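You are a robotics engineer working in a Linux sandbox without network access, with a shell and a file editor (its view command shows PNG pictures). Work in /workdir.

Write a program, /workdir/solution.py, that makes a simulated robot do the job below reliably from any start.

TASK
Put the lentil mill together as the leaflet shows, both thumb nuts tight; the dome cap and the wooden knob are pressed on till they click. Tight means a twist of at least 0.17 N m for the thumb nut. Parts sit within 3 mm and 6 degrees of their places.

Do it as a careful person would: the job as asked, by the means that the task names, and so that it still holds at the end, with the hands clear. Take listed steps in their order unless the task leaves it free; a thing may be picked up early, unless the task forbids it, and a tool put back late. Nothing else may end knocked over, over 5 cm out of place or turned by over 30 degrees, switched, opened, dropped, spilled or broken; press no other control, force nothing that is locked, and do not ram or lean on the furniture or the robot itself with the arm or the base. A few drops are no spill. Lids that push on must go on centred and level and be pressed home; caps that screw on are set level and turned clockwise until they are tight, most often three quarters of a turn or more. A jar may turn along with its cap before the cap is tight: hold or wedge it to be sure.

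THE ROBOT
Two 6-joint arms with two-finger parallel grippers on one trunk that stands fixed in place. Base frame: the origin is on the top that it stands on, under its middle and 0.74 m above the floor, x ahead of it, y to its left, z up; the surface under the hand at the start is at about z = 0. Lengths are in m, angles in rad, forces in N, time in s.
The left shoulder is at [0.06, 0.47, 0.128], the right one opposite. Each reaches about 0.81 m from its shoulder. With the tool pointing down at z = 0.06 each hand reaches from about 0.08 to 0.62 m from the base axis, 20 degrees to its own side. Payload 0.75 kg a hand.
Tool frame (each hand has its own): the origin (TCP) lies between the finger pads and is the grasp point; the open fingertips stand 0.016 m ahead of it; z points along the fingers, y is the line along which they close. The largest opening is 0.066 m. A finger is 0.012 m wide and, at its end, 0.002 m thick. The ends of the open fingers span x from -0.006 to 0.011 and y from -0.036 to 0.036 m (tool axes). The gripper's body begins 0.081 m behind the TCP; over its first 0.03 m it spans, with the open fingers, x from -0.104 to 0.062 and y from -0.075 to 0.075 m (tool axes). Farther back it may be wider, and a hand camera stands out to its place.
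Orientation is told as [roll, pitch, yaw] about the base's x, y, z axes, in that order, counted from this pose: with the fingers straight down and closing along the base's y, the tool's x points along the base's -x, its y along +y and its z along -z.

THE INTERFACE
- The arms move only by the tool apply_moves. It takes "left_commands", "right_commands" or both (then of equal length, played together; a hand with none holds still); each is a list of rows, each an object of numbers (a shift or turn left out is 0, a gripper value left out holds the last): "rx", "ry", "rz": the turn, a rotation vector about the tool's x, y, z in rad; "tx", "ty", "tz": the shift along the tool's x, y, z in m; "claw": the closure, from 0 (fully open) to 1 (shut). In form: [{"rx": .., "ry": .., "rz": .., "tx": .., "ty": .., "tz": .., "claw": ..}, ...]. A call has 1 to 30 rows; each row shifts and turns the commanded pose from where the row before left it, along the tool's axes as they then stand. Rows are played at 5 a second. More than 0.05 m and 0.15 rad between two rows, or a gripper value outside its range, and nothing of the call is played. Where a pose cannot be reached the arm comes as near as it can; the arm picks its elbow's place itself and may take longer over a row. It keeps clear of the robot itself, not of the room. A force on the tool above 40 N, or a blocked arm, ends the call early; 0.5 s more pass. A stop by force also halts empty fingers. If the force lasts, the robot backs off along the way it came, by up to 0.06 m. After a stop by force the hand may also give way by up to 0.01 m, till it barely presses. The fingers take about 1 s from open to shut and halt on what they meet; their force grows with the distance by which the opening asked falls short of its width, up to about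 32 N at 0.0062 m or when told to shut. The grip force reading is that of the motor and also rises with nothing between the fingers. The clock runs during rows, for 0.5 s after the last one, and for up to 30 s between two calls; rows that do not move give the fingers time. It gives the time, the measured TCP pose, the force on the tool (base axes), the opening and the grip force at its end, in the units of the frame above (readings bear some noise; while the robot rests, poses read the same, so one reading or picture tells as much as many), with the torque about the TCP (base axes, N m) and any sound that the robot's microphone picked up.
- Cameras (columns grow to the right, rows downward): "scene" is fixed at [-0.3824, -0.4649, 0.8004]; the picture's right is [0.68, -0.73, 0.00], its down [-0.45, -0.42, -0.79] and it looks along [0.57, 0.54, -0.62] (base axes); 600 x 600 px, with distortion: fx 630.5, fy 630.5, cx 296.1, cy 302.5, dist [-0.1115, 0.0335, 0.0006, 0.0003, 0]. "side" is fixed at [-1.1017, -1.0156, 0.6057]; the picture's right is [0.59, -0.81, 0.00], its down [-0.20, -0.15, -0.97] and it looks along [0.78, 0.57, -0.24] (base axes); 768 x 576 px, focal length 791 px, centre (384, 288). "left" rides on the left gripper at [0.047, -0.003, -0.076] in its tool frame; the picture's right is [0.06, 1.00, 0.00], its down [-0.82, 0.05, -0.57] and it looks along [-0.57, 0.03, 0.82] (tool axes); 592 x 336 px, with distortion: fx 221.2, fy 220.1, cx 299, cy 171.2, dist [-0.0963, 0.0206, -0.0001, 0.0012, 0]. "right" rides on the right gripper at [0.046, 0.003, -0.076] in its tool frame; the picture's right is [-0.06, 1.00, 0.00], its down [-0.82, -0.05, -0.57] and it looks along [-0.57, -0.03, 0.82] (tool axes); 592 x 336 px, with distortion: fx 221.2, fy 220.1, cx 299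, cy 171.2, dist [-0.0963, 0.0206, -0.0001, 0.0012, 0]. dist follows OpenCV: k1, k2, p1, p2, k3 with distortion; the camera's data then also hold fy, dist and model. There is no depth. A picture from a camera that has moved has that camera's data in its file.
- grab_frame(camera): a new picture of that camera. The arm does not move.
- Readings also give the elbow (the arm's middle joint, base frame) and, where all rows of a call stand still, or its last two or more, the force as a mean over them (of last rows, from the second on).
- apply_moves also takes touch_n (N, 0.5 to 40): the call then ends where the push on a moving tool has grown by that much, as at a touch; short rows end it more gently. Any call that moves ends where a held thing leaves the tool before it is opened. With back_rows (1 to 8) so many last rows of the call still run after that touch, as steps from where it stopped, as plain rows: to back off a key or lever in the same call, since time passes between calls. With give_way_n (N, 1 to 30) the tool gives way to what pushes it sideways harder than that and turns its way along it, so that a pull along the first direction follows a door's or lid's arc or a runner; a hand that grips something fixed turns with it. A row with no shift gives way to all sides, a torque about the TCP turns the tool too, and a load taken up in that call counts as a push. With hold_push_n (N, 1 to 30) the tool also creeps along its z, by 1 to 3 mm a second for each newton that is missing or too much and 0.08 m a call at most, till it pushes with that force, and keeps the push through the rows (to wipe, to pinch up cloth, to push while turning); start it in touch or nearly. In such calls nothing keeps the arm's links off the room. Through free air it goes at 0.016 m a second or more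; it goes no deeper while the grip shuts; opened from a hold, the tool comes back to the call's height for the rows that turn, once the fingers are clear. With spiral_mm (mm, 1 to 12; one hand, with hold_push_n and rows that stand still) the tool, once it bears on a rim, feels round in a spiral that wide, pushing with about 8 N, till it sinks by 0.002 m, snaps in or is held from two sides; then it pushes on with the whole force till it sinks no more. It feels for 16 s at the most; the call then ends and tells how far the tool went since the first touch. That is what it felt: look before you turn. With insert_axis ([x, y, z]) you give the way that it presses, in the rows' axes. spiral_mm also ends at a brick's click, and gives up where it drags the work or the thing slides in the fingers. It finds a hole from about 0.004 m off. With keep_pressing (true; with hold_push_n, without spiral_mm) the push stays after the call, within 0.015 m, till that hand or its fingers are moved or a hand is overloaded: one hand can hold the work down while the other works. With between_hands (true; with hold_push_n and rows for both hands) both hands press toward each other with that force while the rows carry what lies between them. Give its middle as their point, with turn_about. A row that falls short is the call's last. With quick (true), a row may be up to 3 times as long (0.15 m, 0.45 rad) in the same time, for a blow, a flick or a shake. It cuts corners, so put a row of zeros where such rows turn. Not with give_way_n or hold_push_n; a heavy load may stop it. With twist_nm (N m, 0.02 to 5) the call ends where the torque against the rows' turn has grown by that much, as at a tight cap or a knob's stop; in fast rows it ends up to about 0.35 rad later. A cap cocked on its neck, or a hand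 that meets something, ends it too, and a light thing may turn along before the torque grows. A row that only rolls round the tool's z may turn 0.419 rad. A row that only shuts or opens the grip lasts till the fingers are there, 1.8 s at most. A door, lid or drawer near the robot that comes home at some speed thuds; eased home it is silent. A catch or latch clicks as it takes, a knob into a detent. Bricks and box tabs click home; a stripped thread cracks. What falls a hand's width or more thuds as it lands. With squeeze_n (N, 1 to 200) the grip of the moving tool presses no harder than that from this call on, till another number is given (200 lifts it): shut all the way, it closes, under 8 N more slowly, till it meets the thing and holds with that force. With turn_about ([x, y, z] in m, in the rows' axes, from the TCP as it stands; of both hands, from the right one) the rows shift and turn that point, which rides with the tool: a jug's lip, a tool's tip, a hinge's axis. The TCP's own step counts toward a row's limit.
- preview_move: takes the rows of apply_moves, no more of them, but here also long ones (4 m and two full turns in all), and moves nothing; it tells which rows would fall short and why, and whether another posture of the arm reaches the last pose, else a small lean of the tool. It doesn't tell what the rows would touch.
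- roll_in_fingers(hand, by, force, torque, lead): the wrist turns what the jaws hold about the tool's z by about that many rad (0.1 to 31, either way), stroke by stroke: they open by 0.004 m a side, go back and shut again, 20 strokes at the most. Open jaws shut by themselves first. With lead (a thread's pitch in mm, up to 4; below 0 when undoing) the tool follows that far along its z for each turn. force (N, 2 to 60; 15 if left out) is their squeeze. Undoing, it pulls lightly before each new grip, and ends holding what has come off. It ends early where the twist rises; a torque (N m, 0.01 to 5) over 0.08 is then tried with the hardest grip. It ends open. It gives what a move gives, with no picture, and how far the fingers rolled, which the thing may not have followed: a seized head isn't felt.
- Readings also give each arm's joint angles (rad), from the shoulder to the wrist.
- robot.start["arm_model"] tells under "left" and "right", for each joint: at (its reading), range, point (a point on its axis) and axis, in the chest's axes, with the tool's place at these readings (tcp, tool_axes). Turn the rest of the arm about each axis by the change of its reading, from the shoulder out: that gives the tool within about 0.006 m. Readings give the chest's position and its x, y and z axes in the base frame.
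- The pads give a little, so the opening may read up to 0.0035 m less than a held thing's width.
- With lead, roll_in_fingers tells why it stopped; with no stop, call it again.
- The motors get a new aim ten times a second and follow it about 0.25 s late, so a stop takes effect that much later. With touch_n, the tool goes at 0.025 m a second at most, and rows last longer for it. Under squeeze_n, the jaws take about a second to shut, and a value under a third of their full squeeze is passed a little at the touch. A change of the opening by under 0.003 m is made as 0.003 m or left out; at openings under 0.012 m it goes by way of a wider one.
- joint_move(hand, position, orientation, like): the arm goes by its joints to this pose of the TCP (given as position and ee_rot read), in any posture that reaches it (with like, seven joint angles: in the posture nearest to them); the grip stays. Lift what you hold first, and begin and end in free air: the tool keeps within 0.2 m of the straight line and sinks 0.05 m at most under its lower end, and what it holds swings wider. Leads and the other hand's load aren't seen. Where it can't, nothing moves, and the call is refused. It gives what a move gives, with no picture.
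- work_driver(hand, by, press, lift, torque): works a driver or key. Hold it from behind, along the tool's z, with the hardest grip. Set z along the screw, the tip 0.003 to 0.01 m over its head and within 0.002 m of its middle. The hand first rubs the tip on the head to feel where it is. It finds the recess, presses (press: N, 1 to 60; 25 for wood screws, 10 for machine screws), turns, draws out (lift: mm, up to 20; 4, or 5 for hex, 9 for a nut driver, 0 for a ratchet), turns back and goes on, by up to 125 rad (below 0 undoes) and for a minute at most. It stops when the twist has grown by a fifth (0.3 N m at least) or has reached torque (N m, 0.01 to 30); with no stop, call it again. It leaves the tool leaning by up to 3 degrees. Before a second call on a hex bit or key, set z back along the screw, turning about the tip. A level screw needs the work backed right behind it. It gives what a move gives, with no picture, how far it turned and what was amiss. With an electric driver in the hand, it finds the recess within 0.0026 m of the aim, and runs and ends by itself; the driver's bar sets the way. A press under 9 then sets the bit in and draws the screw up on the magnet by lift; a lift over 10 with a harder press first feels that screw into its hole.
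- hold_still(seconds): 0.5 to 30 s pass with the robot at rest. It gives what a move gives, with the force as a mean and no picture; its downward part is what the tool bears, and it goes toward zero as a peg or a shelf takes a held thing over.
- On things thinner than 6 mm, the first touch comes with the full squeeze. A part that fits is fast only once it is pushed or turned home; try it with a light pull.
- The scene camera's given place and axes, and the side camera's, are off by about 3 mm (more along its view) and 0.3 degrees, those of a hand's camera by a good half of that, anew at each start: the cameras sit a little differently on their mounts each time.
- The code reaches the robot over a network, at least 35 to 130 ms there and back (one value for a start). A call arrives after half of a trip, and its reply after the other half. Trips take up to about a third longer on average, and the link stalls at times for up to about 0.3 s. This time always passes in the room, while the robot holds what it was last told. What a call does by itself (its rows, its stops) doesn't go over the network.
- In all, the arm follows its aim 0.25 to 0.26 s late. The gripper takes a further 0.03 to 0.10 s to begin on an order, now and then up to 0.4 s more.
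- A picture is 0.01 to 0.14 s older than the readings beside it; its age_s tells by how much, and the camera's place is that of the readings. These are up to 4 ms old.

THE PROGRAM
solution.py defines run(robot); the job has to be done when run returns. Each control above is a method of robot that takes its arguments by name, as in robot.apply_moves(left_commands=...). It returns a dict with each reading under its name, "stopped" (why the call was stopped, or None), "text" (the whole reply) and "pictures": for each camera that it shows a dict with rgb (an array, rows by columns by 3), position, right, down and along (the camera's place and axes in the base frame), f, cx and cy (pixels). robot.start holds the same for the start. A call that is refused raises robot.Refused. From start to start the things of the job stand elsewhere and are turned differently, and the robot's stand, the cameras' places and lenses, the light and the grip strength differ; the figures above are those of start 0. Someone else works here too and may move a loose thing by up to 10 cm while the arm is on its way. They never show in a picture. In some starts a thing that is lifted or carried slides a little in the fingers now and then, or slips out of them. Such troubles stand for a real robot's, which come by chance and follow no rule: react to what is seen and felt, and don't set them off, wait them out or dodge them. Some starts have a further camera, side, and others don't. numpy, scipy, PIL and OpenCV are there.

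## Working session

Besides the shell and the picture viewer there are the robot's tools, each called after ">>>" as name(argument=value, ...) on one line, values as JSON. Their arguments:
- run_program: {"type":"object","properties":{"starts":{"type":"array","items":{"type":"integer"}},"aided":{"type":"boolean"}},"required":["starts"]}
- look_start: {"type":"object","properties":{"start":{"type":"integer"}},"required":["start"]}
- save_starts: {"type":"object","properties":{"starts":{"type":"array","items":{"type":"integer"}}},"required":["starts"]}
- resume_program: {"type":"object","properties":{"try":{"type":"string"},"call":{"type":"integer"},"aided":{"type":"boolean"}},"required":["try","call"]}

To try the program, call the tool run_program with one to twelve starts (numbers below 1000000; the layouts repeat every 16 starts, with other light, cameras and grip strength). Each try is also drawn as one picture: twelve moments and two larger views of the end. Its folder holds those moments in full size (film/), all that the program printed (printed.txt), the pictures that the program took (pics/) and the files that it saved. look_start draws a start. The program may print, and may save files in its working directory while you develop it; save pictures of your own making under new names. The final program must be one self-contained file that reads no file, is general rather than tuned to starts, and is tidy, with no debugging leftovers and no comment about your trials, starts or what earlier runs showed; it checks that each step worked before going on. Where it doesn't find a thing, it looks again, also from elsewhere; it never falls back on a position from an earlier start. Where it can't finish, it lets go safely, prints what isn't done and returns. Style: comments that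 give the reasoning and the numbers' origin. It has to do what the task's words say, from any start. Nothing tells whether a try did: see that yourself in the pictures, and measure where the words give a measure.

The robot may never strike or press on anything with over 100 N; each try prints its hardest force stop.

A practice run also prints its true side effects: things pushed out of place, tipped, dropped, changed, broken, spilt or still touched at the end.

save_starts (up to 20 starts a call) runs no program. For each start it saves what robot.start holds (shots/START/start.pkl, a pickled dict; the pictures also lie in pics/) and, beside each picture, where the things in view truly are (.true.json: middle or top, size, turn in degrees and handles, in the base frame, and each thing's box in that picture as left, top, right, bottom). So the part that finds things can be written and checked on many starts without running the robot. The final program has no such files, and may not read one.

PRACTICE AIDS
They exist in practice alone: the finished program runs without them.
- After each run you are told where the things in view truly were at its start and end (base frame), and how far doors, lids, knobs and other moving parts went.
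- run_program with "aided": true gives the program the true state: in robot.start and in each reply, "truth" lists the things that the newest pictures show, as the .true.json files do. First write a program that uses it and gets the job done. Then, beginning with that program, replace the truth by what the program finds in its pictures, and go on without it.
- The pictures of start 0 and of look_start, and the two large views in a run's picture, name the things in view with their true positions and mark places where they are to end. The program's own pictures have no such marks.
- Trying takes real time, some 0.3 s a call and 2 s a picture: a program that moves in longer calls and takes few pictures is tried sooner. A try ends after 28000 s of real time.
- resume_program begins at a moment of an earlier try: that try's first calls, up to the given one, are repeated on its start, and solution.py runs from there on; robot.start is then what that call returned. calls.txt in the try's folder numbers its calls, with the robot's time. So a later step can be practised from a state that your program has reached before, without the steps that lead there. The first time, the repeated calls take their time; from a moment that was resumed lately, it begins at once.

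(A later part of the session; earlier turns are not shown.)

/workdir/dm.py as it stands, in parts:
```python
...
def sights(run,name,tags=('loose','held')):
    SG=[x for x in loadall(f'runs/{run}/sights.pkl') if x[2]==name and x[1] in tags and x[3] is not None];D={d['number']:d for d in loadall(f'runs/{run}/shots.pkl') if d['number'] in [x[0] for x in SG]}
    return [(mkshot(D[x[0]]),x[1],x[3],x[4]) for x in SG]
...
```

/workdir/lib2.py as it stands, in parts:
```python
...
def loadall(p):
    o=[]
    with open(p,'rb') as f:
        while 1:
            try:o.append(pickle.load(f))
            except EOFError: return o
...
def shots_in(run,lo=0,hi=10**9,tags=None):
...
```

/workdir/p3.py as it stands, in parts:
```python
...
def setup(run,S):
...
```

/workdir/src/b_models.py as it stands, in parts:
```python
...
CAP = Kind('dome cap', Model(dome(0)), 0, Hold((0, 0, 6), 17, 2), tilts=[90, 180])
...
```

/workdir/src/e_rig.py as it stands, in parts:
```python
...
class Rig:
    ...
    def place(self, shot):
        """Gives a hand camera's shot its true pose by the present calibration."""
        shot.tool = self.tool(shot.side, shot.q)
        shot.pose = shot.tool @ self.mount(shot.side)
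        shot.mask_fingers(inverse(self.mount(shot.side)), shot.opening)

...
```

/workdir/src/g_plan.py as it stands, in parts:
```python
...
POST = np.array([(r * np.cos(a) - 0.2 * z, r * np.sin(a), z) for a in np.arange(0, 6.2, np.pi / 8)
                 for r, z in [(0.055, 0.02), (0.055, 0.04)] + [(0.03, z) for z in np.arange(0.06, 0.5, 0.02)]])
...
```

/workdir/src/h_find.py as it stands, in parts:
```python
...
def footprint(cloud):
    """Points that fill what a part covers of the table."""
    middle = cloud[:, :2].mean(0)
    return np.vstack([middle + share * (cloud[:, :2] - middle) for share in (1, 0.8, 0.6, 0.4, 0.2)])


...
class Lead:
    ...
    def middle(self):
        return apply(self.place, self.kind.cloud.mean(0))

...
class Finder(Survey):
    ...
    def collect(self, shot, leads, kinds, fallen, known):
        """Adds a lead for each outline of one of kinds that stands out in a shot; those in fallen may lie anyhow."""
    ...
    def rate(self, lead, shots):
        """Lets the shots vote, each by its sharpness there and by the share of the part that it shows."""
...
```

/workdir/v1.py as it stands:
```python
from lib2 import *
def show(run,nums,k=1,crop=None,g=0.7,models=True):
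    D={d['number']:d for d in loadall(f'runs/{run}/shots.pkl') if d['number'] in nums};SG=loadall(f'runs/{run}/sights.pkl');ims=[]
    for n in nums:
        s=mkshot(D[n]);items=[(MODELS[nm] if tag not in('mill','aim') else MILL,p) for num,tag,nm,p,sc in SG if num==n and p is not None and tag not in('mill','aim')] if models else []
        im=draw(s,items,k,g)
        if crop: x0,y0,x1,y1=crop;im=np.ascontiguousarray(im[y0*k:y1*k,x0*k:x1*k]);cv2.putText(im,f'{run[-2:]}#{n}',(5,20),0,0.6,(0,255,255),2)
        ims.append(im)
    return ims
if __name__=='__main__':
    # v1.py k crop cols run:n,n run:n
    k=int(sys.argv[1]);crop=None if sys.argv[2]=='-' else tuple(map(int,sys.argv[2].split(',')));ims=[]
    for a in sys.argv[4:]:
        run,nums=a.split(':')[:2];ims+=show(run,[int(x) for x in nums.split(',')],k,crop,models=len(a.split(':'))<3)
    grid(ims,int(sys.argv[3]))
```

View /workdir/tmp/a.png

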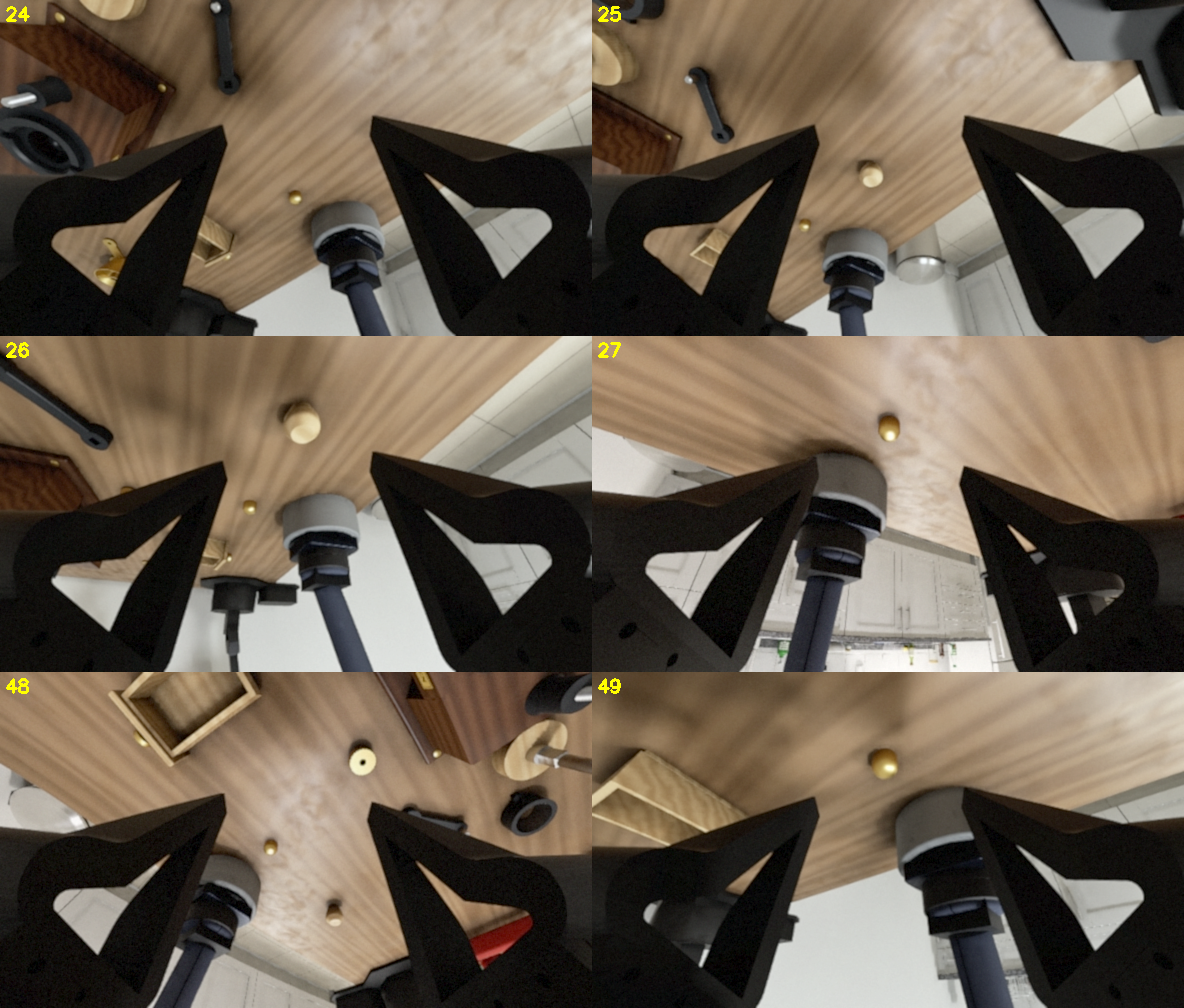

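```bash
cd /workdir && cat p3.py | head -60; cat src/c_vision.py
```

```text
from lib2 import *
import lib2,time
from t7 import KINDS
lib2.keep=lambda *a,**k:None
lib2.log_found=lambda c,s:None
def nm(k): return k.name.split()[-1 if k not in(CONE,RING) else 0][:4]
def tilt(p): return round(np.degrees(np.arccos(np.clip(p[2,2],-1,1))))
def setup(run,S):
    rigd,leaf,start=pickle.load(open(f'runs/{run}/rig.pkl','rb'))
    class Rb: pass
    Rb.start=start
    job=Job(Rb);job.rig.__dict__.update(rigd);job.leaflet=leaf
    for s in S: job.rig.place(s)
    m=[t for s in S for t in s.truth if t['name'] in('lentil mill','mill body','mill')or 'mill' in t['name'] and 'crank' not in t['name']]
    y=min((0.07,0.12,0.17),key=lambda y:abs(y-job.rig.mill[1,3]));off=job.rig.mill[:3,3]-(0.345,y,0)
    truth={}
    for s in S:
        for t in s.truth:
            if t['name'] in KINDS: truth[(t['name'],round(t['centre'][0],2),round(t['centre'][1],2))]=t
    return job,list(truth.values()),off*(1,1,0)
def pose(t,off):
    k=KINDS[t['name']];dy,dx={DRAWER:(90,-32),RING:(90,0),CRANK:(0,-31)}.get(k,(0,0))
    z=0 if k is not SPINDLE else t['centre'][2]-0.042
    return frame(np.array([*t['centre'][:2],z])+off,yaw=np.radians(t['yaw']+dy))@frame((dx*MM,0,0))
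def test(job,truth,off,T,C,t,others):
    k=KINDS[t['name']]
    for p in job.parts: p.state='gone';p.tumbled=False
    job.block=None
    me=job.part(k);me.state='missing';me.tumbled=True;c=np.array(t['centre'])+off;me.place=frame(c*(1,1,0))
    for o in others:
        p=next((p for p in job.parts if p.kind is KINDS[o['name']] and p.state=='gone'),None)
        if p: job.put(p,pose(o,off))
    order=sorted(T,key=lambda s:-job.sharpness(s,s.pose,c[None])[0]);order=[order[i] for i in(2,0,1,3,4,5) if i<len(order)]
    it=iter(order);used=[]
    def tour(w,s):
        for x in it: used.append(x);yield x
    job.tour=tour;cl=[]
    def close(p,n):
        s=sorted(C+order,key=lambda s:-job.sharpness(s,s.pose,p[None])[0])[n];cl.append(s.number)
        return s if s not in used else None
    job.close_look=close;L=[];ch=job.choose
    def choose(leads,parts,t): L[:]=leads;return Job.choose(job,leads,parts,t)
    job.choose=choose;job.rate=lambda l,s:Job.rate(job,l,s) if l.sign else None
    t0=time.time()
    try: job.search([])
    except Trouble: pass
    mine=[p for p in job.parts if p.kind is k and p.state=='loose'];mid=lambda p:(lambda cl:(cl.min(0)+cl.max(0))/2)(apply(p,k.cloud))
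    best={}
    if mine: me=min(mine,key=lambda p:np.hypot(*(mid(p.place)-c)[:2]))
    for l in L:
        if l.sign and l.kind is k:
            d=np.hypot(*(mid(l.place)-c)[:2]);key=tilt(l.sign.poses[0]) if d<0.015 else 'far'
            if l.evidence>best.get(key,(0,0))[1]: best[key]=(round(l.score,2),round(l.evidence))
    print(nm(k),t['tilt'],'->',(tilt(me.place),round(np.hypot(*(mid(me.place)-c)[:2])*1e3)) if me.state=='loose' else None,len(used),len(cl),' '.join(f'{a}:{b[0]}/{b[1]}' for a,b in best.items()),round(time.time()-t0),flush=True)
if __name__=='__main__':
  for run in sys.argv[1:]:
    S=list(shots_in(run,tags=('droptour','dropclose')).values());job,truth,off=setup(run,S)
    T=[s for s in S if s.tag=='droptour'];C=[s for s in S if s.tag=='dropclose'];print(run,len(T),len(C))
    for t in truth:
        if KINDS[t['name']] not in (DRAWER,HOPPER): test(job,truth,off,T,C,t,[o for o in truth if o is not t])

# ----------------------------------------------------------------------------
# Pictures, and fitting a model's edges to them
# ----------------------------------------------------------------------------

# Two convex hulls (blade, knuckle) that cover a finger as its camera sees it:
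# mm in the tool's frame, y counted outward from the finger's inner face.
FINGER_HULLS = ([(8, -0.5, 17), (-4, 0.5, 13.6), (-26.6, 6.9, -59.7), (14.5, 3, -55), (18, 32, -44), (-14, 35, -58)],
                [(24, 8, -44), (25.4, 32, -45), (-2, 51, -51), (8, 34, -72), (-15, 10, -66)])


def edge_directions(image, free, scale=1.0):
    """Edge strength (0 to 1) times the cosine and sine of twice the edge normal's angle.

    scale is the picture's pixels per pixel of image.
    """
    gx, gy = (cv2.Sobel(image, cv2.CV_32F, *d, scale=0.125) for d in ((1, 0), (0, 1)))
    xx, yy, xy = (gx * gx).sum(2), (gy * gy).sum(2), (gx * gy).sum(2)
    floor = (scale * (2.5 + 0.045 * np.linalg.norm(image, axis=2))) ** 2
    field = np.dstack([xx - yy, 2 * xy]) * (free / (xx + yy + floor))[..., None]
    return cv2.GaussianBlur(field.astype(np.float32), (0, 0), 0.8)


def stencil_of(pixels, normals):
    """Edge points as a template for edge_directions, and the pixel of its corner."""
    nx, ny = normals.T
    cells = np.round(pixels).astype(int)
    low, size = cells.min(0), np.ptp(cells, axis=0) + 1
    stencil = np.zeros((size[1], size[0], 2), np.float32)
    np.add.at(stencil, tuple((cells - low).T[::-1]), np.c_[nx * nx - ny * ny, 2 * nx * ny] / len(cells))
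    return stencil, low


class Shot:
    """One picture. pose is the camera's believed pose in the base frame."""

    def __init__(self, picture):
        self.rgb = picture['rgb']
        self.image = cv2.GaussianBlur(self.rgb.astype(np.float32), (0, 0), 0.6)
        self.focal = np.array([picture['f'], picture.get('fy', picture['f'])], float)
        self.centre = np.array([picture['cx'], picture['cy']], float)
        self.dist = np.array(picture.get('dist', np.zeros(5)), float)
        u, _, v = np.linalg.svd(np.array([picture['right'], picture['down'], picture['along']], float).T)
        self.pose = frame(picture['position'], u @ v)
        self.free = np.ones(self.rgb.shape[:2], bool)
        self.field = self.tinted = None

    def project(self, points):
        """Pixels of points given in the camera's frame."""
        depth = np.maximum(points[..., 2], 0.01)
        x, y = points[..., 0] / depth, points[..., 1] / depth
        k1, k2, p1, p2 = self.dist[:4]
        r2 = x * x + y * y
        k = 1 + np.minimum(r2, 4) * (k1 + k2 * np.minimum(r2, 4))
        return np.stack([x * k + 2 * p1 * x * y + p2 * (r2 + 2 * x * x),
                         y * k + 2 * p2 * x * y + p1 * (r2 + 2 * y * y)], -1) * self.focal + self.centre

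    def shows(self, pixels, margin=3):
        height, width = self.free.shape
        u, v = pixels[..., 0], pixels[..., 1]
        inside = (u > margin) & (u < width - 1 - margin) & (v > margin) & (v < height - 1 - margin)
        return inside & self.free[np.clip(v + 0.5, 0, height - 1).astype(int),
                                  np.clip(u + 0.5, 0, width - 1).astype(int)]

    def mask_fingers(self, tool, opening):
        """Marks what the fingers cover; tool is the tool's pose in the camera's frame."""
        covered = np.zeros(self.free.shape, np.uint8)
        s = np.linspace(0, 1, 5)[:, None, None]
        for side in (-1, 1):
            for hull in FINGER_HULLS:
                corners = np.array(hull) * [MM, side * MM, MM] + [0, side * opening / 2, 0]
                i, j = np.triu_indices(len(corners), 1)
                pixels = self.project(apply(tool, (corners[i] * s + corners[j] * (1 - s)).reshape(-1, 3)))
                cv2.fillConvexPoly(covered, cv2.convexHull(np.round(pixels).astype(np.int32)), 1)
        self.free = cv2.dilate(covered, np.ones((5, 5), np.uint8)) == 0

    def by_tint(self):
        """The shot in yellowness and brightness: a brass dome's outline is soft in the one, but sharp in the other."""
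        if self.tinted is None:
            soft = cv2.GaussianBlur(self.image, (0, 0), 0.7)
            yellow = (soft[..., :2].mean(2) - soft[..., 2]) / (soft.mean(2) + 20)
            self.tinted = copy(self)
            self.tinted.image = np.dstack([250 * (yellow - np.median(yellow)), 0.7 * self.image.mean(2)])
            self.tinted.field = None
        return self.tinted

    def directions(self):
        if self.field is None:
            self.field = edge_directions(self.image, self.free)
        return self.field

    def sample(self, pixels):
        pixels = pixels.astype(np.float32)
        return cv2.remap(self.image, pixels[..., 0], pixels[..., 1], cv2.INTER_LINEAR,
                         borderMode=cv2.BORDER_REPLICATE)


class Outline:
    """The edge points of a model that a shot should show, with the model at pose in the camera's frame."""

    def __init__(self, shot, model, pose, others=()):
        self.shot = shot
        eye = inverse(pose)[:3, 3]
        points, tangents = model.edges(eye)
        seen = apply(pose, points)
        pixels = shot.project(seen)
        along = shot.project(seen + tangents @ pose[:3, :3].T * 0.1 * MM) - pixels
        full = 0.1 * MM * shot.focal[0] / np.maximum(seen[:, 2], 0.01)
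        keep = (seen[:, 2] > 0.02) & (np.linalg.norm(along, axis=1) > 0.2 * full)
        shown = shot.shows(pixels)
        self.share = shown[keep].sum() / max(1, keep.sum())   # of the model, in the picture and clear of the fingers
        keep &= shown
        keep[keep] = ~model.hides(points[keep], eye)
        for other, place in others:
            back = inverse(place)
            keep[keep] = ~other.hides(apply(back, seen[keep]), back[:3, 3])
        self.points, self.pixels = points[keep], pixels[keep]
        self.along = unit(along[keep])
        self.normals = self.along[:, ::-1] * [1, -1]

    def measure(self, reach):
        """Steps in brightness or colour across each edge point, within reach px: offsets and strengths."""
        s = np.arange(-reach - 1.0, reach + 1.01, 0.5)
        line = self.pixels[:, None] + s[:, None] * self.normals[:, None]
        profile = sum(self.shot.sample(line + k * self.along[:, None]) for k in (-1.2, 0, 1.2)) / 3
        step = np.linalg.norm(profile[:, 2:] - profile[:, :-2], axis=2)
        a, b, c = step[:, :-2], step[:, 1:-1], step[:, 2:]
        peak = (b > a) & (b >= c) & self.shot.shows(line[:, 2:-2], 1)
        offsets = s[2:-2] + 0.25 * (a - c) / np.minimum(a - 2 * b + c, -1e-6) * peak
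        # Grain and wood figure both grow with brightness, so a step counts relative to it.
        strength = b / (2.5 + 0.045 * np.linalg.norm(profile[:, 2:-2], axis=2)) * peak
        return offsets, strength

    def match(self, reach):
        """For each point the likeliest edge: its offset in px and a weight from 0 to 1."""
        offsets, strength = self.measure(reach)
        trust = strength ** 2 / (strength ** 2 + 1.0)
        best = (trust * np.exp(-1.0 * (offsets / reach) ** 2)).argmax(1)
        rows = np.arange(len(best))
        return offsets[rows, best], trust[rows, best]

    def agreement(self, seen):
        """How well the points lie on like-directed edges, for each row of seen: their places in the camera's frame."""
        nx, ny = self.normals.T
        field = cv2.remap(self.shot.directions(), self.shot.project(seen).astype(np.float32), None, cv2.INTER_LINEAR)
        return (field[..., 0] * (nx * nx - ny * ny) + field[..., 1] * 2 * nx * ny).mean(1)

    def slide(self, reach):
        """The same for every shift of up to reach px."""
        field = cv2.copyMakeBorder(self.shot.directions(), reach, reach, reach, reach, cv2.BORDER_CONSTANT)
        stencil, (u, v) = stencil_of(self.pixels, self.normals)
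        patch = field[v:v + stencil.shape[0] + 2 * reach, u:u + stencil.shape[1] + 2 * reach]
        return cv2.matchTemplate(patch, stencil, cv2.TM_CCORR)


def pose_rows(outline, pose):
    """How far each edge point moves across its edge (px) with nudge(pose, step)."""
    arms = outline.points @ pose[:3, :3].T
    seen = arms + pose[:3, 3]
    base = outline.shot.project(seen)
    shift = np.stack([((outline.shot.project(seen + 1e-5 * e) - base) * outline.normals).sum(1)
                      for e in np.eye(3)], 1) / 1e-5
    return np.hstack([shift, np.cross(arms, shift)])


def belief(shot, shift, spin, axes=None):
    """Prior information for a pose in the camera's frame, from its spread along the base's (or other) axes."""
    spread = np.r_[np.broadcast_to(shift, 3), np.broadcast_to(spin, 3)]
    B = np.kron(np.eye(2), shot.pose[:3, :3] if axes is None else axes)
    return B.T @ np.diag(spread ** -2.0) @ B


class Sight:
    """A model fitted to a shot, starting from pose (camera's frame) and drawn toward prior by info.

    score is the share of the expected edges that the picture bears out.
    """

    def __init__(self, shot, model, pose, info, prior=None, others=(), reaches=(4, 3, 2, 2)):
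        prior = pose if prior is None else prior
        self.shot, self.pose, self.info = shot, pose, np.zeros((6, 6))
        self.score, self.count, self.share = 0.0, 0, 0.0
        for reach in reaches:
            outline = Outline(shot, model, self.pose, others)
            if len(outline.points) < 12:
                self.score = 0.0
                return
            offsets, trust = outline.match(reach)
            J, step = pose_rows(outline, self.pose), np.zeros(6)
            # Edges scatter by 0.25 px, but neighbours err alike: each counts as good to 1 px only.
            for width in (reach, reach / 2, reach / 3):
                weight = trust / (1 + ((offsets - J @ step) / width) ** 2) ** 2
                self.info = J.T @ (J * weight[:, None])
                step = np.linalg.solve(self.info + info, J.T @ (weight * offsets) - info @ gap(self.pose, prior))
            self.pose = nudge(self.pose, step)
            left = offsets - J @ step
            self.score = float(np.mean(trust * np.exp(-(left / 0.7) ** 2)))
            self.count, self.share = len(left), outline.share

    @property
    def place(self):
        return self.shot.pose @ self.pose

    def evidence(self):
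        """The edges borne out beyond chance: this ranks poses that show more or less of the model."""
        return (self.score - 0.3) * self.count


WIDE = (8, 6, 4, 3, 2, 2)   # px; for a large thing whose size in the picture is unsure


def seek(shot, model, guesses, info, reach, others=(), tries=2, reaches=(4, 3, 2, 2), rank=lambda sight: sight.score):
    """Slides each guess (base frame) over the shot by up to reach px, fits the best few, and gives the best by rank."""
    found = []
    for guess in guesses:
        pose = inverse(shot.pose) @ guess
        outline = Outline(shot, model, pose, others)
        if len(outline.points) >= 12:
            scores = outline.slide(reach)
            row, column = np.unravel_index(scores.argmax(), scores.shape)
            found.append((scores[row, column], outline, pose, np.array([column, row]) - reach))
    sights = []
    for _, outline, pose, shift in sorted(found, key=lambda f: -f[0])[:tries]:
        J = pose_rows(outline, pose)
        step = np.linalg.solve(J.T @ J + info, J.T @ (outline.normals @ shift))
        sights.append(Sight(shot, model, nudge(pose, step), info, pose, others, reaches))
    return max(sights, key=rank, default=None)


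class TopView:
    """The table in a shot, drawn as from straight above, 1 mm to the pixel, for finding flat outlines."""

    LEVEL = 0.015   # the height that is drawn true

    def __init__(self, shot, area, blockers):
        """area is the lowest and highest (x, y) to draw; what the hull of each cloud in blockers covers is left out."""
        self.eye = shot.pose[:3, 3]
        self.corner = np.maximum(area[0], self.eye[:2] - 0.25)
        x, y = np.meshgrid(*[np.arange(low, max(low + 0.01, high), MM)
                             for low, high in zip(self.corner, np.minimum(area[1], self.eye[:2] + 0.25))])
        seen = apply(inverse(shot.pose), np.dstack([x, y, np.full(x.shape, self.LEVEL)]))
        pixels, scale = shot.project(seen), shot.focal[0] * MM / np.linalg.norm(seen, axis=2)
        free = (shot.shows(pixels) & (seen[..., 2] > 0.02)).astype(np.uint8)
        for cloud in blockers:
            grown = (self.eye[2] - self.LEVEL) / np.maximum(self.eye[2] - cloud[:, 2:], 0.02)
            shadow = (self.eye[:2] + (cloud[:, :2] - self.eye[:2]) * grown - self.corner) / MM
            cv2.fillConvexPoly(free, cv2.convexHull(np.round(shadow).astype(np.int32)), 0)
        free = cv2.erode(free, np.ones((7, 7)))
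        left, top, width, height = cv2.boundingRect(free)
        crop = np.s_[top:top + height + 1, left:left + width + 1]
        self.corner = self.corner + np.array([left, top]) * MM
        self.field = edge_directions(shot.sample(pixels[crop]), free[crop], scale[crop].clip(max=1.2))

    def peaks(self, points, tangents, yaws, count):
        """The count best (score, x, y, yaw) for a level outline, given in its part's frame but at its true height."""
        grown = (self.eye[2] - self.LEVEL) / (self.eye[2] - points[:, 2].mean())
        margin = int(np.hypot(*points.T[:2]).max() * grown / MM) + 2
        field = cv2.copyMakeBorder(self.field, margin, margin, margin, margin, cv2.BORDER_CONSTANT)
        height, width = self.field.shape[:2]
        best, heading = np.zeros((2, height, width), np.float32)
        for yaw in yaws:
            R = turn((0, 0, yaw))
            stencil, low = stencil_of((points @ R.T)[:, :2] * grown / MM, np.cross(tangents @ R.T, UP)[:, :2])
            u, v = low + margin
            scores = cv2.matchTemplate(field[v:v + height + len(stencil) - 1, u:u + width + stencil.shape[1] - 1],
                                       stencil, cv2.TM_CCORR)
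            heading[scores > best] = yaw
            best = np.maximum(best, scores)
        return self.best_of(best, heading, grown, margin, count)

    def leaning_peaks(self, points, tangents, count):
        """The same for a tall round thing, given by its edges as seen from its -x: it leans away from the camera."""
        height, width = self.field.shape[:2]
        foot = complex(*(self.eye[:2] - self.corner)) / MM
        cells = np.arange(width) + 1j * np.arange(height)[:, None] - foot
        bearing, scores = cells / (np.abs(cells) + 1e-9), np.zeros((height, width), np.float32)
        for (x, y, z), tangent in zip(points, tangents):
            at = foot + (cells + bearing * complex(x, y) / MM) * (self.eye[2] - self.LEVEL) / max(0.02, self.eye[2] - z)
            field = cv2.remap(self.field, np.dstack([at.real, at.imag]).astype(np.float32), None, cv2.INTER_LINEAR)
            along = (bearing * complex(tangent[0] + tangent[2], tangent[1])) ** 2
            scores -= (field[..., 0] * along.real + field[..., 1] * along.imag) / len(points)
        return self.best_of(scores, 0 * scores, 1.0, 12, count)

    def best_of(self, scores, heading, grown, apart, count):
        found = []
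        for _ in range(count):
            _, score, _, (u, v) = cv2.minMaxLoc(scores)
            at = self.eye[:2] + (self.corner + np.array([u, v]) * MM - self.eye[:2]) / grown
            found.append((score, *at, heading[v, u]))
            cv2.circle(scores, (u, v), apart, 0, -1)
        return found
```

```bash
cd /workdir && export PYTHONPATH=/workdir:$PYTHONPATH OPENBLAS_NUM_THREADS=1; cat > tmp/d2.py <<'E'
from p3 import *
run='037_start140'
S=shots_in(run,2,28)
job,truth,off=setup(run,list(S.values()))
print(off, S.keys())
leads=[]
for n,s in S.items():
    before=len(leads)
    job.collect(s,leads,{CAP},set(),[])
    for l in leads[before:]: print(n,'new',l.place[:3,3]*1e3,round(l.peak,2))
L=[l for l in leads if np.linalg.norm(l.middle[:2]-(0.1,0))<0.03]
for l in L:
    job.rate(l,list(S.values()))
    print(l.place[:3,3]*1e3,round(l.score,2),round(l.weight,2),{s.number:np.round(v,2) for s,v in l.votes.items() if v[0]})
print(footprint(POST[POST[:,2]<0.03]).max(0))
E
python3 tmp/d2.py
```

```text
[ 0.007 -0.001  0.   ] dict_keys([2, 3, 4, 5, 6, 7, 8, 9, 10, 11, 12, 13, 14, 15, 16, 17, 18, 19, 20, 21, 22, 23, 24, 25, 26, 27, 28])
3 new [99.727  1.933  0.   ] 0.68
3 new [100.766   1.352   0.   ] 0.48
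4 new [386.737 -78.235   0.   ] 0.71
4 new [473.15  -79.319   0.   ] 0.54
5 new [470.528 -29.465   0.   ] 0.58
6 new [248.711 -69.063   0.   ] 0.59
6 new [ 288.348 -122.53     0.   ] 0.56
8 new [249.423 -73.113   0.   ] 0.67
8 new [242.667  12.637   0.   ] 0.49
8 new [236.307  16.186   0.   ] 0.45
9 new [381.938 -91.31    0.   ] 0.44
11 new [237.833  13.367   0.   ] 0.49
12 new [237.85  12.72   0.  ] 0.5
12 new [247.985  25.694   0.   ] 0.43
14 new [236.468  16.649   0.   ] 0.45
16 new [ 460.749 -163.823    0.   ] 0.75
16 new [ 362.791 -165.318    0.   ] 0.54
18 new [227.523 391.586   0.   ] 0.65
18 new [246.199 384.151   0.   ] 0.44
19 new [382.925 -57.654   0.   ] 0.75
19 new [ 288.17  -112.105    0.   ] 0.61
20 new [ 458.797 -158.532    0.   ] 0.69
20 new [ 471.186 -247.698    0.   ] 0.63
20 new [ 281.707 -114.815    0.   ] 0.63
21 new [199.978 440.409   0.   ] 0.51
21 new [219.584 407.505   0.   ] 0.49
21 new [478.269 374.416   0.   ] 0.46
22 new [100.239  -1.438   0.   ] 0.68
23 new [243.579  17.589   0.   ] 0.44
25 new [249.322 -65.922   0.   ] 0.61
25 new [  78.886 -128.205    0.   ] 0.53
26 new [101.111   6.244   0.   ] 0.51
27 new [101.393  -2.473   0.   ] 0.55
28 new [360.771 -61.269   0.   ] 0.53
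28 new [367.025 -45.351   0.   ] 0.5
[99.041  5.179  0.   ] 0.25 0.76 {24: array([  0.12,   0.53, 110.  ]), 26: array([  0.05,   0.66, 105.  ]), 27: array([  0.58,   0.16, 109.  ])}
[99.099  5.121  0.   ] 0.25 0.76 {24: array([  0.13,   0.51, 110.  ]), 26: array([  0.05,   0.66, 105.  ]), 27: array([  0.58,   0.16, 109.  ])}
[99.177  5.019  0.   ] 0.25 0.77 {24: array([  0.13,   0.52, 110.  ]), 26: array([  0.05,   0.65, 105.  ]), 27: array([  0.58,   0.15, 109.  ])}
[99.045  5.405  0.   ] 0.25 0.76 {24: array([  0.12,   0.52, 110.  ]), 26: array([  0.05,   0.66, 105.  ]), 27: array([  0.59,   0.16, 109.  ])}
[99.311  5.029  0.   ] 0.26 0.77 {24: array([  0.13,   0.53, 110.  ]), 26: array([  0.05,   0.66, 105.  ]), 27: array([  0.59,   0.16, 109.  ])}
[0.051 0.055]
```

```bash
cd /workdir && export PYTHONPATH=/workdir:$PYTHONPATH OPENBLAS_NUM_THREADS=1; sed -n 392,440p runs/037_start133/dev.txt | cut -c1-140; grep -h " crank 0\.\| crank none" runs/03[1267]*/dev.txt | awk '{print $3}' | sort | uniq -c | tr '\n' ';'; python3 v1.py 2 150,0,450,240 2 037_start133:95,96,99:x 037_start133:99
```

```text
ROUND wooden knob loose 5 1152.2
  plan wooden knob 0.782 [array([ -11.5, -165.2]), array([-11.5, -59.9])]
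   #100 loose 0.59 167 [218.5 -39.7   0.9] 30  T[217, -40, 15] 27 0
   arrive [1.  0.6 0. ] [ 3.5  0.9 -1.9]
   opening 25.4 26.6 30.0
   #101 held 0.63 124 [218.1 -39.5   0.5] 30 [ 1.8  0.5  0.5  0.  -0.9 -1.2] T[217, -40, 15] 27 0
   CHECK wooden knob held 601
ROUND wooden knob held 6 1169.3
   #102 held 0.59 123 [340.1   6.8 169.4] 134 [-0.3  0.1  0.4 -0.9 -3.4  6.4] T[340, 5, 184] 132 0
   #102 aim 0.51 68 [ 1.   0.2  0.3 -0.4  0.9  1. ] 
   #102 crank 0.48 171 [ -0.1  -0.8   0.1   0.8  -1.5 -11. ] 
   #103 held 0.68 124 [343.    5.9 156.9] 135 [-0.   0.   0.1 -0.5  0.3  3.6] T[343, 4, 171] 133 1
   #103 aim 0.53 69 [ 0.8  0.2  0.3 -0.5  0.6  0.8] 
   #103 crank 0.46 147 [  0.   -0.8   0.    0.1  -0.1 -12.1] 
   settle 0 [0.  0.  3.3]
   settle 1 [ 0.2 -2.1 -0.9]
   settle 2 [ 0.7  0.3 -0.6]
   over [-0.8 -0.1 16.9 -4.8 -2.9 -0.1]
   dipped [-0.7  0.1  7.1 10.7  6.3 -0. ] [-2.2  2.4 -0.5] 
   sunk 1.5 [ 0.  -0.7 -0.   3.3  3.2  1.2] [  7.3 -11.5   3.1] 
   #104 crank 0.46 144 [  1.2  -0.1   0.2  52.6   3.6 -19.9] 
   knob on 0.51 9.254
   CHECK wooden knob perched 615
ROUND wooden knob perched 7 1196.3
   #105 crank 0.35 354 [  0.3  -0.7  -0.1   4.    0.2 -38.3] 
   #105 crank 0.42 438 [  0.2  -0.8   0.2   2.5   1.5 -35.1] 
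   #106 crank 0.44 367 [  0.2  -1.2   0.4  -1.    1.9 -31.5] 
   #106 crank 0.53 461 [  0.2  -1.3  -0.3   6.8   2.5 -32. ] 
   CHECK wooden knob perched 621
ROUND wooden knob perched 8 1208.9
   #107 mill 0.55 213 [-0.2 -0.4  1.7  3.2 -1.1 -1.2] 
   #107 loose 0.65 107 [342.7   5.9 141.1] -92 [ 0.3 -0.4 -0.8 21.6  4.3  0. ] T[343, 3, 155] 133 4
   #108 mill 0.48 158 [-2.4 -1.1 -0.4 -8.7 22.  -1.9] 
   #108 loose 0.68 107 [342.4   6.3 140.8] -92 [-0.3  0.4 -0.3 26.2  5.4  0. ] T[343, 3, 155] 133 4
   arrive [-1.8  1.3  3.4] [ 7.9 -7.7  4.4]
   arrive [ 1.4 -1.   1. ] [-0.6 -0.3 -5.8]
   pinched 39.8 [2. 0. 0.]  snap
   #109 mill 0.5 159 [-2.7 -1.4 -0.4 -9.9 27.5 -3.9] 
   #109 loose 0.68 102 [347.    7.3 140.4] -92 [ 2.6  1.  -0.3 18.4  7.  -0. ] T[348, 4, 155] 133 3
   arrive [ 1.9 -0.9  1.7] [-0.6  2.  -4.9]
   arrive [ 0.  -0.6  0.1] [-2.4 -5.5  3.8]
   pinched 39.8 [-2.6 -0.  -0. ]  snap
   #110 mill 0.56 150 [ 0.   0.1 -0.5  1.1 -0.1 -2.5] 
   #110 loose 0.72 85 [345.6   7.2 140. ] -92 [ 1.2 -0.1 -0.5 25.2  7.7  0. ] T[346, 4, 155] 133 3
      1 0.3;      1 0.35;      1 0.38;      2 0.4;      4 0.41;      5 0.42;      1 0.43;      3 0.44;      4 0.45;      7 0.46;      1 0.47;      8 0.48;      4 0.49;     11 0.5;      7 0.51;      4 0.52;      7 0.53;      9 0.54;      3 0.55;      5 0.56;      5 0.57;      7 0.58;     10 0.59;      5 0.6;      9 0.61;     13 0.62;      4 0.63;      8 0.64;      5 0.65;      6 0.66;      2 0.67;      2 0.68;      3 0.69;      8 0.7;      1 0.71;      2 0.72;      2 0.73;      8 0.74;      5 0.75;      6 0.76;      5 0.77;      3 0.78;      3 0.79;      3 0.8;     38 crank;
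```

View /workdir/tmp/a.png

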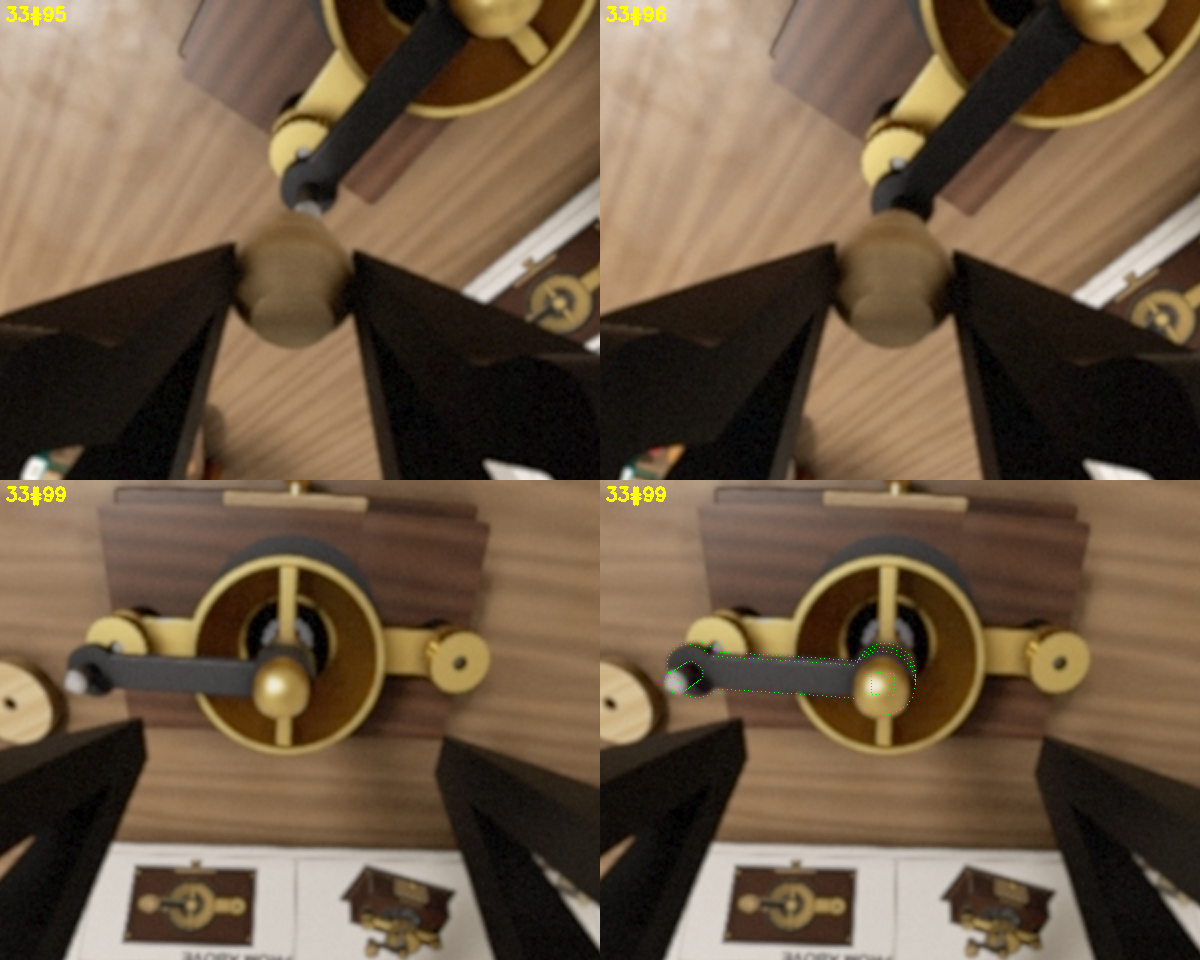

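```bash
cd /workdir && export PYTHONPATH=/workdir:$PYTHONPATH OPENBLAS_NUM_THREADS=1; cat > tmp/d3.py <<'E'
from lib2 import *
import collections
D=collections.defaultdict(list)
for run in sorted(glob.glob('runs/03[0127]*')):
    try: SG=loadall(run+'/sights.pkl')
    except FileNotFoundError: continue
    for num,tag,nm,p,sc in SG: D[tag,nm].append((sc or 0,run[5:8]+'_'+run.split('start')[1],num))
for k,v in sorted(D.items()):
    v.sort();s=np.array([x[0] for x in v])
    print(k,len(v),np.percentile(s,[5,25,50]).round(2),' '.join(f'{a:.2f}@{r}#{n}' for a,r,n in v[:4]))
E
python3 tmp/d3.py; cat src/i_hand.py | sed -n 130,318p
```

```text
('aim', '') 1141 [0.46 0.57 0.66] 0.18@030_90#58 0.19@030_90#52 0.20@030_90#70 0.25@030_90#89
('crank', 'mill crank') 250 [0.42 0.51 0.6 ] 0.30@031_103#107 0.35@037_133#105 0.40@032_110#102 0.40@037_138#116
('held', 'cone burr') 252 [0.49 0.58 0.62] 0.34@032_116#56 0.34@032_116#54 0.43@032_116#55 0.44@037_132#42
('held', 'dome cap') 198 [0.46 0.62 0.72] 0.00@031_103#92 0.20@031_97#93 0.36@030_90#29 0.40@031_101#85
('held', 'flour drawer') 220 [0.14 0.42 0.58] 0.10@030_90#77 0.11@030_90#90 0.12@030_90#65 0.12@030_90#71
('held', 'hopper') 189 [0.63 0.69 0.72] 0.57@037_133#52 0.58@032_115#57 0.58@037_133#50 0.58@032_115#62
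('held', 'mill crank') 323 [0.43 0.49 0.53] 0.33@032_105#89 0.35@032_116#87 0.37@030_91#117 0.38@031_103#80
('held', 'ring burr') 245 [0.45 0.54 0.59] 0.32@030_91#48 0.38@037_137#48 0.38@037_133#47 0.40@037_133#46
('held', 'spacer collar') 266 [0.53 0.61 0.64] 0.43@032_111#31 0.44@037_132#65 0.46@030_87#99 0.46@030_86#75
('held', 'spindle') 201 [0.46 0.54 0.6 ] 0.26@032_112#43 0.32@032_112#44 0.38@032_106#44 0.40@032_115#39
('held', 'thumb nut') 371 [0.59 0.7  0.76] 0.49@030_84#64 0.50@037_129#69 0.50@037_133#65 0.51@037_138#88
('held', 'wooden knob') 223 [0.56 0.64 0.7 ] 0.31@032_108#105 0.44@031_101#93 0.47@032_108#106 0.49@032_112#97
('loose', 'cone burr') 101 [0.59 0.64 0.69] 0.07@037_134#37 0.17@037_137#23 0.57@032_106#55 0.59@032_110#40
('loose', 'dome cap') 108 [0.48 0.6  0.7 ] 0.39@037_129#87 0.40@030_85#105 0.42@030_85#106 0.42@037_133#82
('loose', 'flour drawer') 177 [0.46 0.56 0.62] 0.06@031_102#25 0.42@030_90#93 0.43@030_90#73 0.43@030_90#31
('loose', 'hopper') 52 [0.63 0.76 0.78] 0.09@032_113#54 0.63@037_133#48 0.63@032_115#61 0.64@032_115#56
('loose', 'mill crank') 116 [0.44 0.51 0.56] 0.37@030_86#81 0.40@032_116#86 0.42@032_116#85 0.43@031_102#86
('loose', 'ring burr') 103 [0.54 0.61 0.66] 0.51@032_115#51 0.52@037_131#47 0.54@032_115#47 0.54@030_83#47
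('loose', 'spacer collar') 115 [0.63 0.72 0.74] 0.02@032_115#77 0.55@030_88#72 0.61@031_95#65 0.62@032_111#73
('loose', 'spindle') 71 [0.53 0.6  0.64] 0.33@037_136#35 0.46@030_88#36 0.49@030_88#37 0.53@032_115#36
('loose', 'thumb nut') 158 [0.61 0.69 0.74] 0.04@030_92#76 0.08@031_100#23 0.08@032_106#89 0.50@037_133#60
('loose', 'wooden knob') 246 [0.54 0.61 0.66] 0.45@032_116#105 0.46@032_106#122 0.48@031_97#116 0.49@031_97#118
('mill', '') 900 [0.48 0.59 0.67] 0.30@032_116#106 0.31@032_116#105 0.32@032_116#104 0.32@037_140#131
    def lane(self):
        """The table that the drawer and the fingers on its sides pass over."""
        return apply(self.rig.mill, lattice((-0.175, -0.062), (-0.042, 0.042), 0.0, 0.006))

    def spots(self, part):
        """Free places on the table, those nearest to the middle between the arms first."""
        keep_lane = part.kind is not DRAWER and self.part(DRAWER).state != 'fitted'
        clutter = self.clutter(part, [self.lane()] if keep_lane else [])
        tree = cKDTree(clutter[clutter[:, 2] < 0.13, :2])
        places = lattice((0.14, 0.46), (-0.12, 0.42), 0.0, 0.02)
        radius = np.hypot(*apply(part.kind.resting(part.place[:3, :3]), part.kind.cloud).T[:2]).max()
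        spare = tree.query(places[:, :2])[0] - radius
        cost = np.linalg.norm(places - (0.22, 0.04, 0), axis=1) - 2 * np.minimum(spare, 0.05)
        spots = []
        for index in np.argsort(cost):
            if spare[index] > 0.012 and all(np.linalg.norm(places[index] - spot) > 0.035 for spot in spots):
                spots.append(places[index])
        return spots[:25]

    def sight_loose(self, shot, part, reach):
        """Where a part on the table is, within reach px of where it was thought to be; None if it isn't there."""
        kind = part.kind
        turns = half_turn(8) / 2 if kind.fold == 4 else half_turn(12) if kind is RING else (0,)
        guesses = [part.place @ frame(yaw=t) for t in (turns if abs(part.place[2, 2]) > 0.95 else (0,))]
        if kind.fold in (1, 2) or not stands(part.place):
            guesses += [nudge(part.place, np.r_[0, 0, 0, 0, 0, t]) for t in (-0.15, 0.15)]
        sight, same = (self.sight_on_table(shot, kind, some, 0.02, reach) for some in (guesses, guesses[:1]))
        if kind is RING and same and same.score > sight.score - 0.015:
            sight = same   # its lugs count for little in the score, so a new heading has to earn its place
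        if kind is DRAWER and stands(part.place):
            # From afar it is much the same back to front; from here the right way round scores 0.1 to 0.2 more.
            about = [guess @ frame((0.088, 0, 0), yaw=np.pi) for guess in guesses]
            other = self.sight_on_table(shot, kind, about, 0.02, reach)
            sight = other if sight and other and other.score > sight.score + 0.03 else sight
        log_sight('loose', part, sight, shot)  # DEV
        if not sight or sight.score < (0.36 if stands(part.place) else 0.28):
            return None
        return part.alike(upright(sight.place) if stands(part.place) else sight.place)

    def lies_otherwise(self, shot, part):
        """Whether a close shot shows a fallen part at another rest than was thought; if so, that is noted."""
        thought = Lead(part.kind, part.place)
        leads = [thought, *self.rivals(shot, thought)]
        for lead in leads:
            self.rate(lead, [shot])
        best = max(leads, key=lambda lead: lead.evidence)
        log('   rests', [(int(lead.place[2, 2] * 100), int(lead.score * 100), int(lead.evidence)) for lead in leads])  # DEV
        if best.score < 0.4 or best.evidence < 1.3 * thought.evidence or abs(best.place[2, 2] - part.place[2, 2]) < 0.5:
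            return False
        self.put(part, best.place)
        return True

    def sight_lugs(self, shot, pose, others):
        """The ring may have turned about its own axis in the fingers, which only its lugs tell."""
        others, info = others + [(RING_BODY, pose)], belief(shot, 0.0002, (0.002, 0.002, 0.03), pose[:3, :3].T)
        sights = [Sight(shot, RING_LUGS, pose @ frame(yaw=t), info, others=others, reaches=(2, 2))
                  for t in (0, -0.05, 0.05, -0.1, 0.1, -0.15, 0.15, -0.2, 0.2)]
        best = max(sights, key=lambda sight: sight.score)
        log('   turned', sights[0].score, best.score, best.count)  # DEV
        return best.pose if best.score > max(0.4, sights[0].score + 0.15) else pose

    def sight_slid(self, shot, arm, others, shifts, tilts=(0.0,), spins=(0.0,)):
        """Fits the held part slid between the pads by one of shifts, tilted about them, and spun about its own axis."""
        mount, model, pads = self.rig.mount(arm.side), arm.held.kind.model, frame((0.002, 0, 0.009))
        shifts, found = shifts @ mount[:3, :3], []
        for tilt, spin in product(tilts, spins):
            pose = inverse(mount) @ pads @ frame(R=turn((0, tilt, 0))) @ inverse(pads) @ arm.grip @ frame(yaw=spin)
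            outline = Outline(shot, model, pose, others)
            if len(outline.points) >= 12:
                scores = outline.agreement(apply(pose, outline.points) + shifts[:, None]) - 0.1 * abs(tilt)
                found.append((scores.max(), frame(shifts[scores.argmax()]) @ pose))
        info = belief(shot, (0.003, 0.0005, 0.003), (0.005, 0.1 if len(tilts) > 1 else 0.008, 0.03), mount[:3, :3])
        sights = [Sight(shot, model, pose, info, others=others) for _, pose in sorted(found, key=lambda f: -f[0])[:5]]
        return max(sights, key=lambda sight: sight.score, default=None)

    def sight_held(self, shot, arm, first=False):
        """Corrects the held part's pose in the hand; tells whether it was made out. At first it is not yet lifted."""
        kind, mount, others = arm.held.kind, self.rig.mount(arm.side), self.screens(shot, arm.held)
        # The ways in which it may have moved, the simplest first, each with the least score that bears it out.
        if first:
            shot = shot.by_tint() if kind is CAP else shot
            spread = (0.0012, 0.0006, 0.001), (0.005, 0.005, 0.1)
            ways = [(0.38, lattice((-0.004, 0.004), 0, (-0.001, 0.001), 0.0005))]
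        else:
            spread = (0.001, 0.0005, 0.0005), (0.005, 0.008, 0.03)
            shifts = lattice((-0.007, 0.007), 0, (-0.007, 0.012), 0.001)
            faint = 0.1 * (kind is CRANK)   # black between black fingers, it scores that much less than the others
            ways = [(0.5 - faint, shifts), (0.45 - faint, shifts, np.linspace(-0.48, 0.48, 33))]
        sight = Sight(shot, kind.model, inverse(mount) @ arm.grip, belief(shot, *spread, mount[:3, :3]), others=others)
        if kind is SPINDLE and not first and sight.score < 0.45:
            ways.append((0.5, shifts, np.linspace(-0.15, 0.15, 7), np.linspace(-0.7, 0.7, 11)))
        # A looser fit scores up to 0.11 better by chance alone, and a round part fits at almost any tilt.
        bar = sight.score + 0.12
        for least, *way in ways:
            slid = self.sight_slid(shot, arm, others, *way)
            if slid and slid.score > max(least, bar):
                log('   SLID', sight.score, len(way))  # DEV
                sight, bar = slid, slid.score + 0.04
        if kind is RING:
            sight.pose = self.sight_lugs(shot, sight.pose, others)
        log_sight('held', arm.held, sight, shot, gap(mount @ sight.pose, arm.grip) * 1e3)  # DEV
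        if sight.score > 0.3:
            arm.grip = mount @ sight.pose
        return sight.score > 0.3

    def close_on(self, arm, part, place, hold, grip):
        """From just above a part at place, brings the tool to grip (part's frame) and closes the fingers."""
        try:
            arm.arrive(place @ grip, 0.005 * UP)
            arm.fingers(0.0)
            log('   opening', arm.opening * 1e3, hold.width * 1e3, arm.reply[arm.side + '_finger_force'])  # DEV
            if not hold.fits(arm.opening):
                raise Trouble('the fingers did not close on the %s' % part.kind.name)
        except Trouble:
            if part.state == 'loose':
                part.lose()
                part.misses.append(part.cloud.mean(0))
            arm.fingers(hold.jaws)
            raise
        # The fingers have centred it; it still stands where it did, which tells its height and its lean.
        arm.held, arm.hold, arm.grip, part.state = part, hold, inverse(arm.pose) @ place, 'held'
        arm.grip[:3, 3] -= (0, apply(arm.grip, hold.point)[1], 0)

    def grasp(self, arm, *how):
        self.close_on(arm, *how)
        self.sight_held(arm.look(), arm, first=True)

    def take(self, part, plan):
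        """Picks up a loose part. Returns False, with the part's place corrected, if it lies otherwise than planned."""
        arm, planned, rise = plan.arm, part.place, headroom(part.kind, part.place, plan.grip)
        self.make_way(arm)
        self.travel(arm, lifted(planned @ plan.grip, rise), plan.hold.jaws)
        for reach in (24, 8):
            shot = arm.look()
            if part.tumbled and self.lies_otherwise(shot, part):
                return False
            place = self.sight_loose(shot, part, reach)
            if place is None:
                part.state = 'missing'
                part.misses.append(part.cloud.mean(0))
                raise Trouble('the %s is not where it was' % part.kind.name)
            self.put(part, part.kind.grounded(place, planned))
            over = lifted(place @ plan.grip, rise)
            if (np.hypot(*gap(place, planned)[:2]) > 0.012 or abs(gap(place, planned)[5]) > 0.15
                    or any(arm.rough(tool, 0.01) is None for tool in (over, place @ plan.grip))):
                return False
            if np.hypot(*gap(over, arm.pose)[:2]) < 0.004 and abs(gap(over, arm.pose)[5]) < 0.05:
                break
            arm.glide(over, rest=2)
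        self.grasp(arm, part, place, plan.hold, plan.grip)
        arm.glide(lifted(arm.pose, 0.03), rest=0)
        return True

    def let_go(self, arm, state, play=0.008):
        """Opens the fingers a little and draws the hand straight up."""
        part = arm.held
        part.place = arm.pose @ arm.grip
        arm.relax()
        arm.fingers(min(FULL_OPENING, arm.hold.width + play))
        arm.held, part.state = None, state
        self.rise_clear(arm)

    def set_down(self, arm, place):
        """Stands the held part on the table."""
        part = arm.held
        self.travel(arm, lifted(place, 0.025) @ inverse(arm.grip))
        self.sight_held(arm.look(), arm)
        tool = lifted(place, -0.002) @ inverse(arm.grip)
        if arm.rough(tool, 0.0) is None:   # it has turned in the fingers, and no reach is left to make up for that
            tool = lifted(arm.pose, -part.kind.foot(arm.pose @ arm.grip) - 0.002)
            part.tumbled = True
        try:
            arm.glide(lifted(tool, max(0.0, 0.001 - apply(tool, FINGER_TIP)[:, 2].min())), speed=0.03)
        except Trouble:
            if not arm.reply['stopped']:
                raise
            part.tumbled = True   # it has met the table sooner than was thought, or has left the fingers
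        log('   set down', gap(place, arm.pose @ arm.grip) * 1e3)  # DEV
        self.let_go(arm, 'loose', play=0.012)
        part.place = part.kind.grounded(part.place, place)
        if part.tumbled:
            part.lose()   # it may have rolled, or fallen over again

    def put_aside(self, arm):
        """Sets the held part down wherever there is room, the same way up as it was taken."""
        part, grip = arm.held, Grip(0, arm.hold, inverse(arm.grip))
        planner, poses = Planner(self, part), headings(part.kind, UP if stands(part.place) else part.place[2, :3])
        places = [frame(spot) @ pose for spot in self.spots(part) for pose in poses]
        self.set_down(arm, min(places, key=lambda place: planner.on_table(arm, place, grip)))
```

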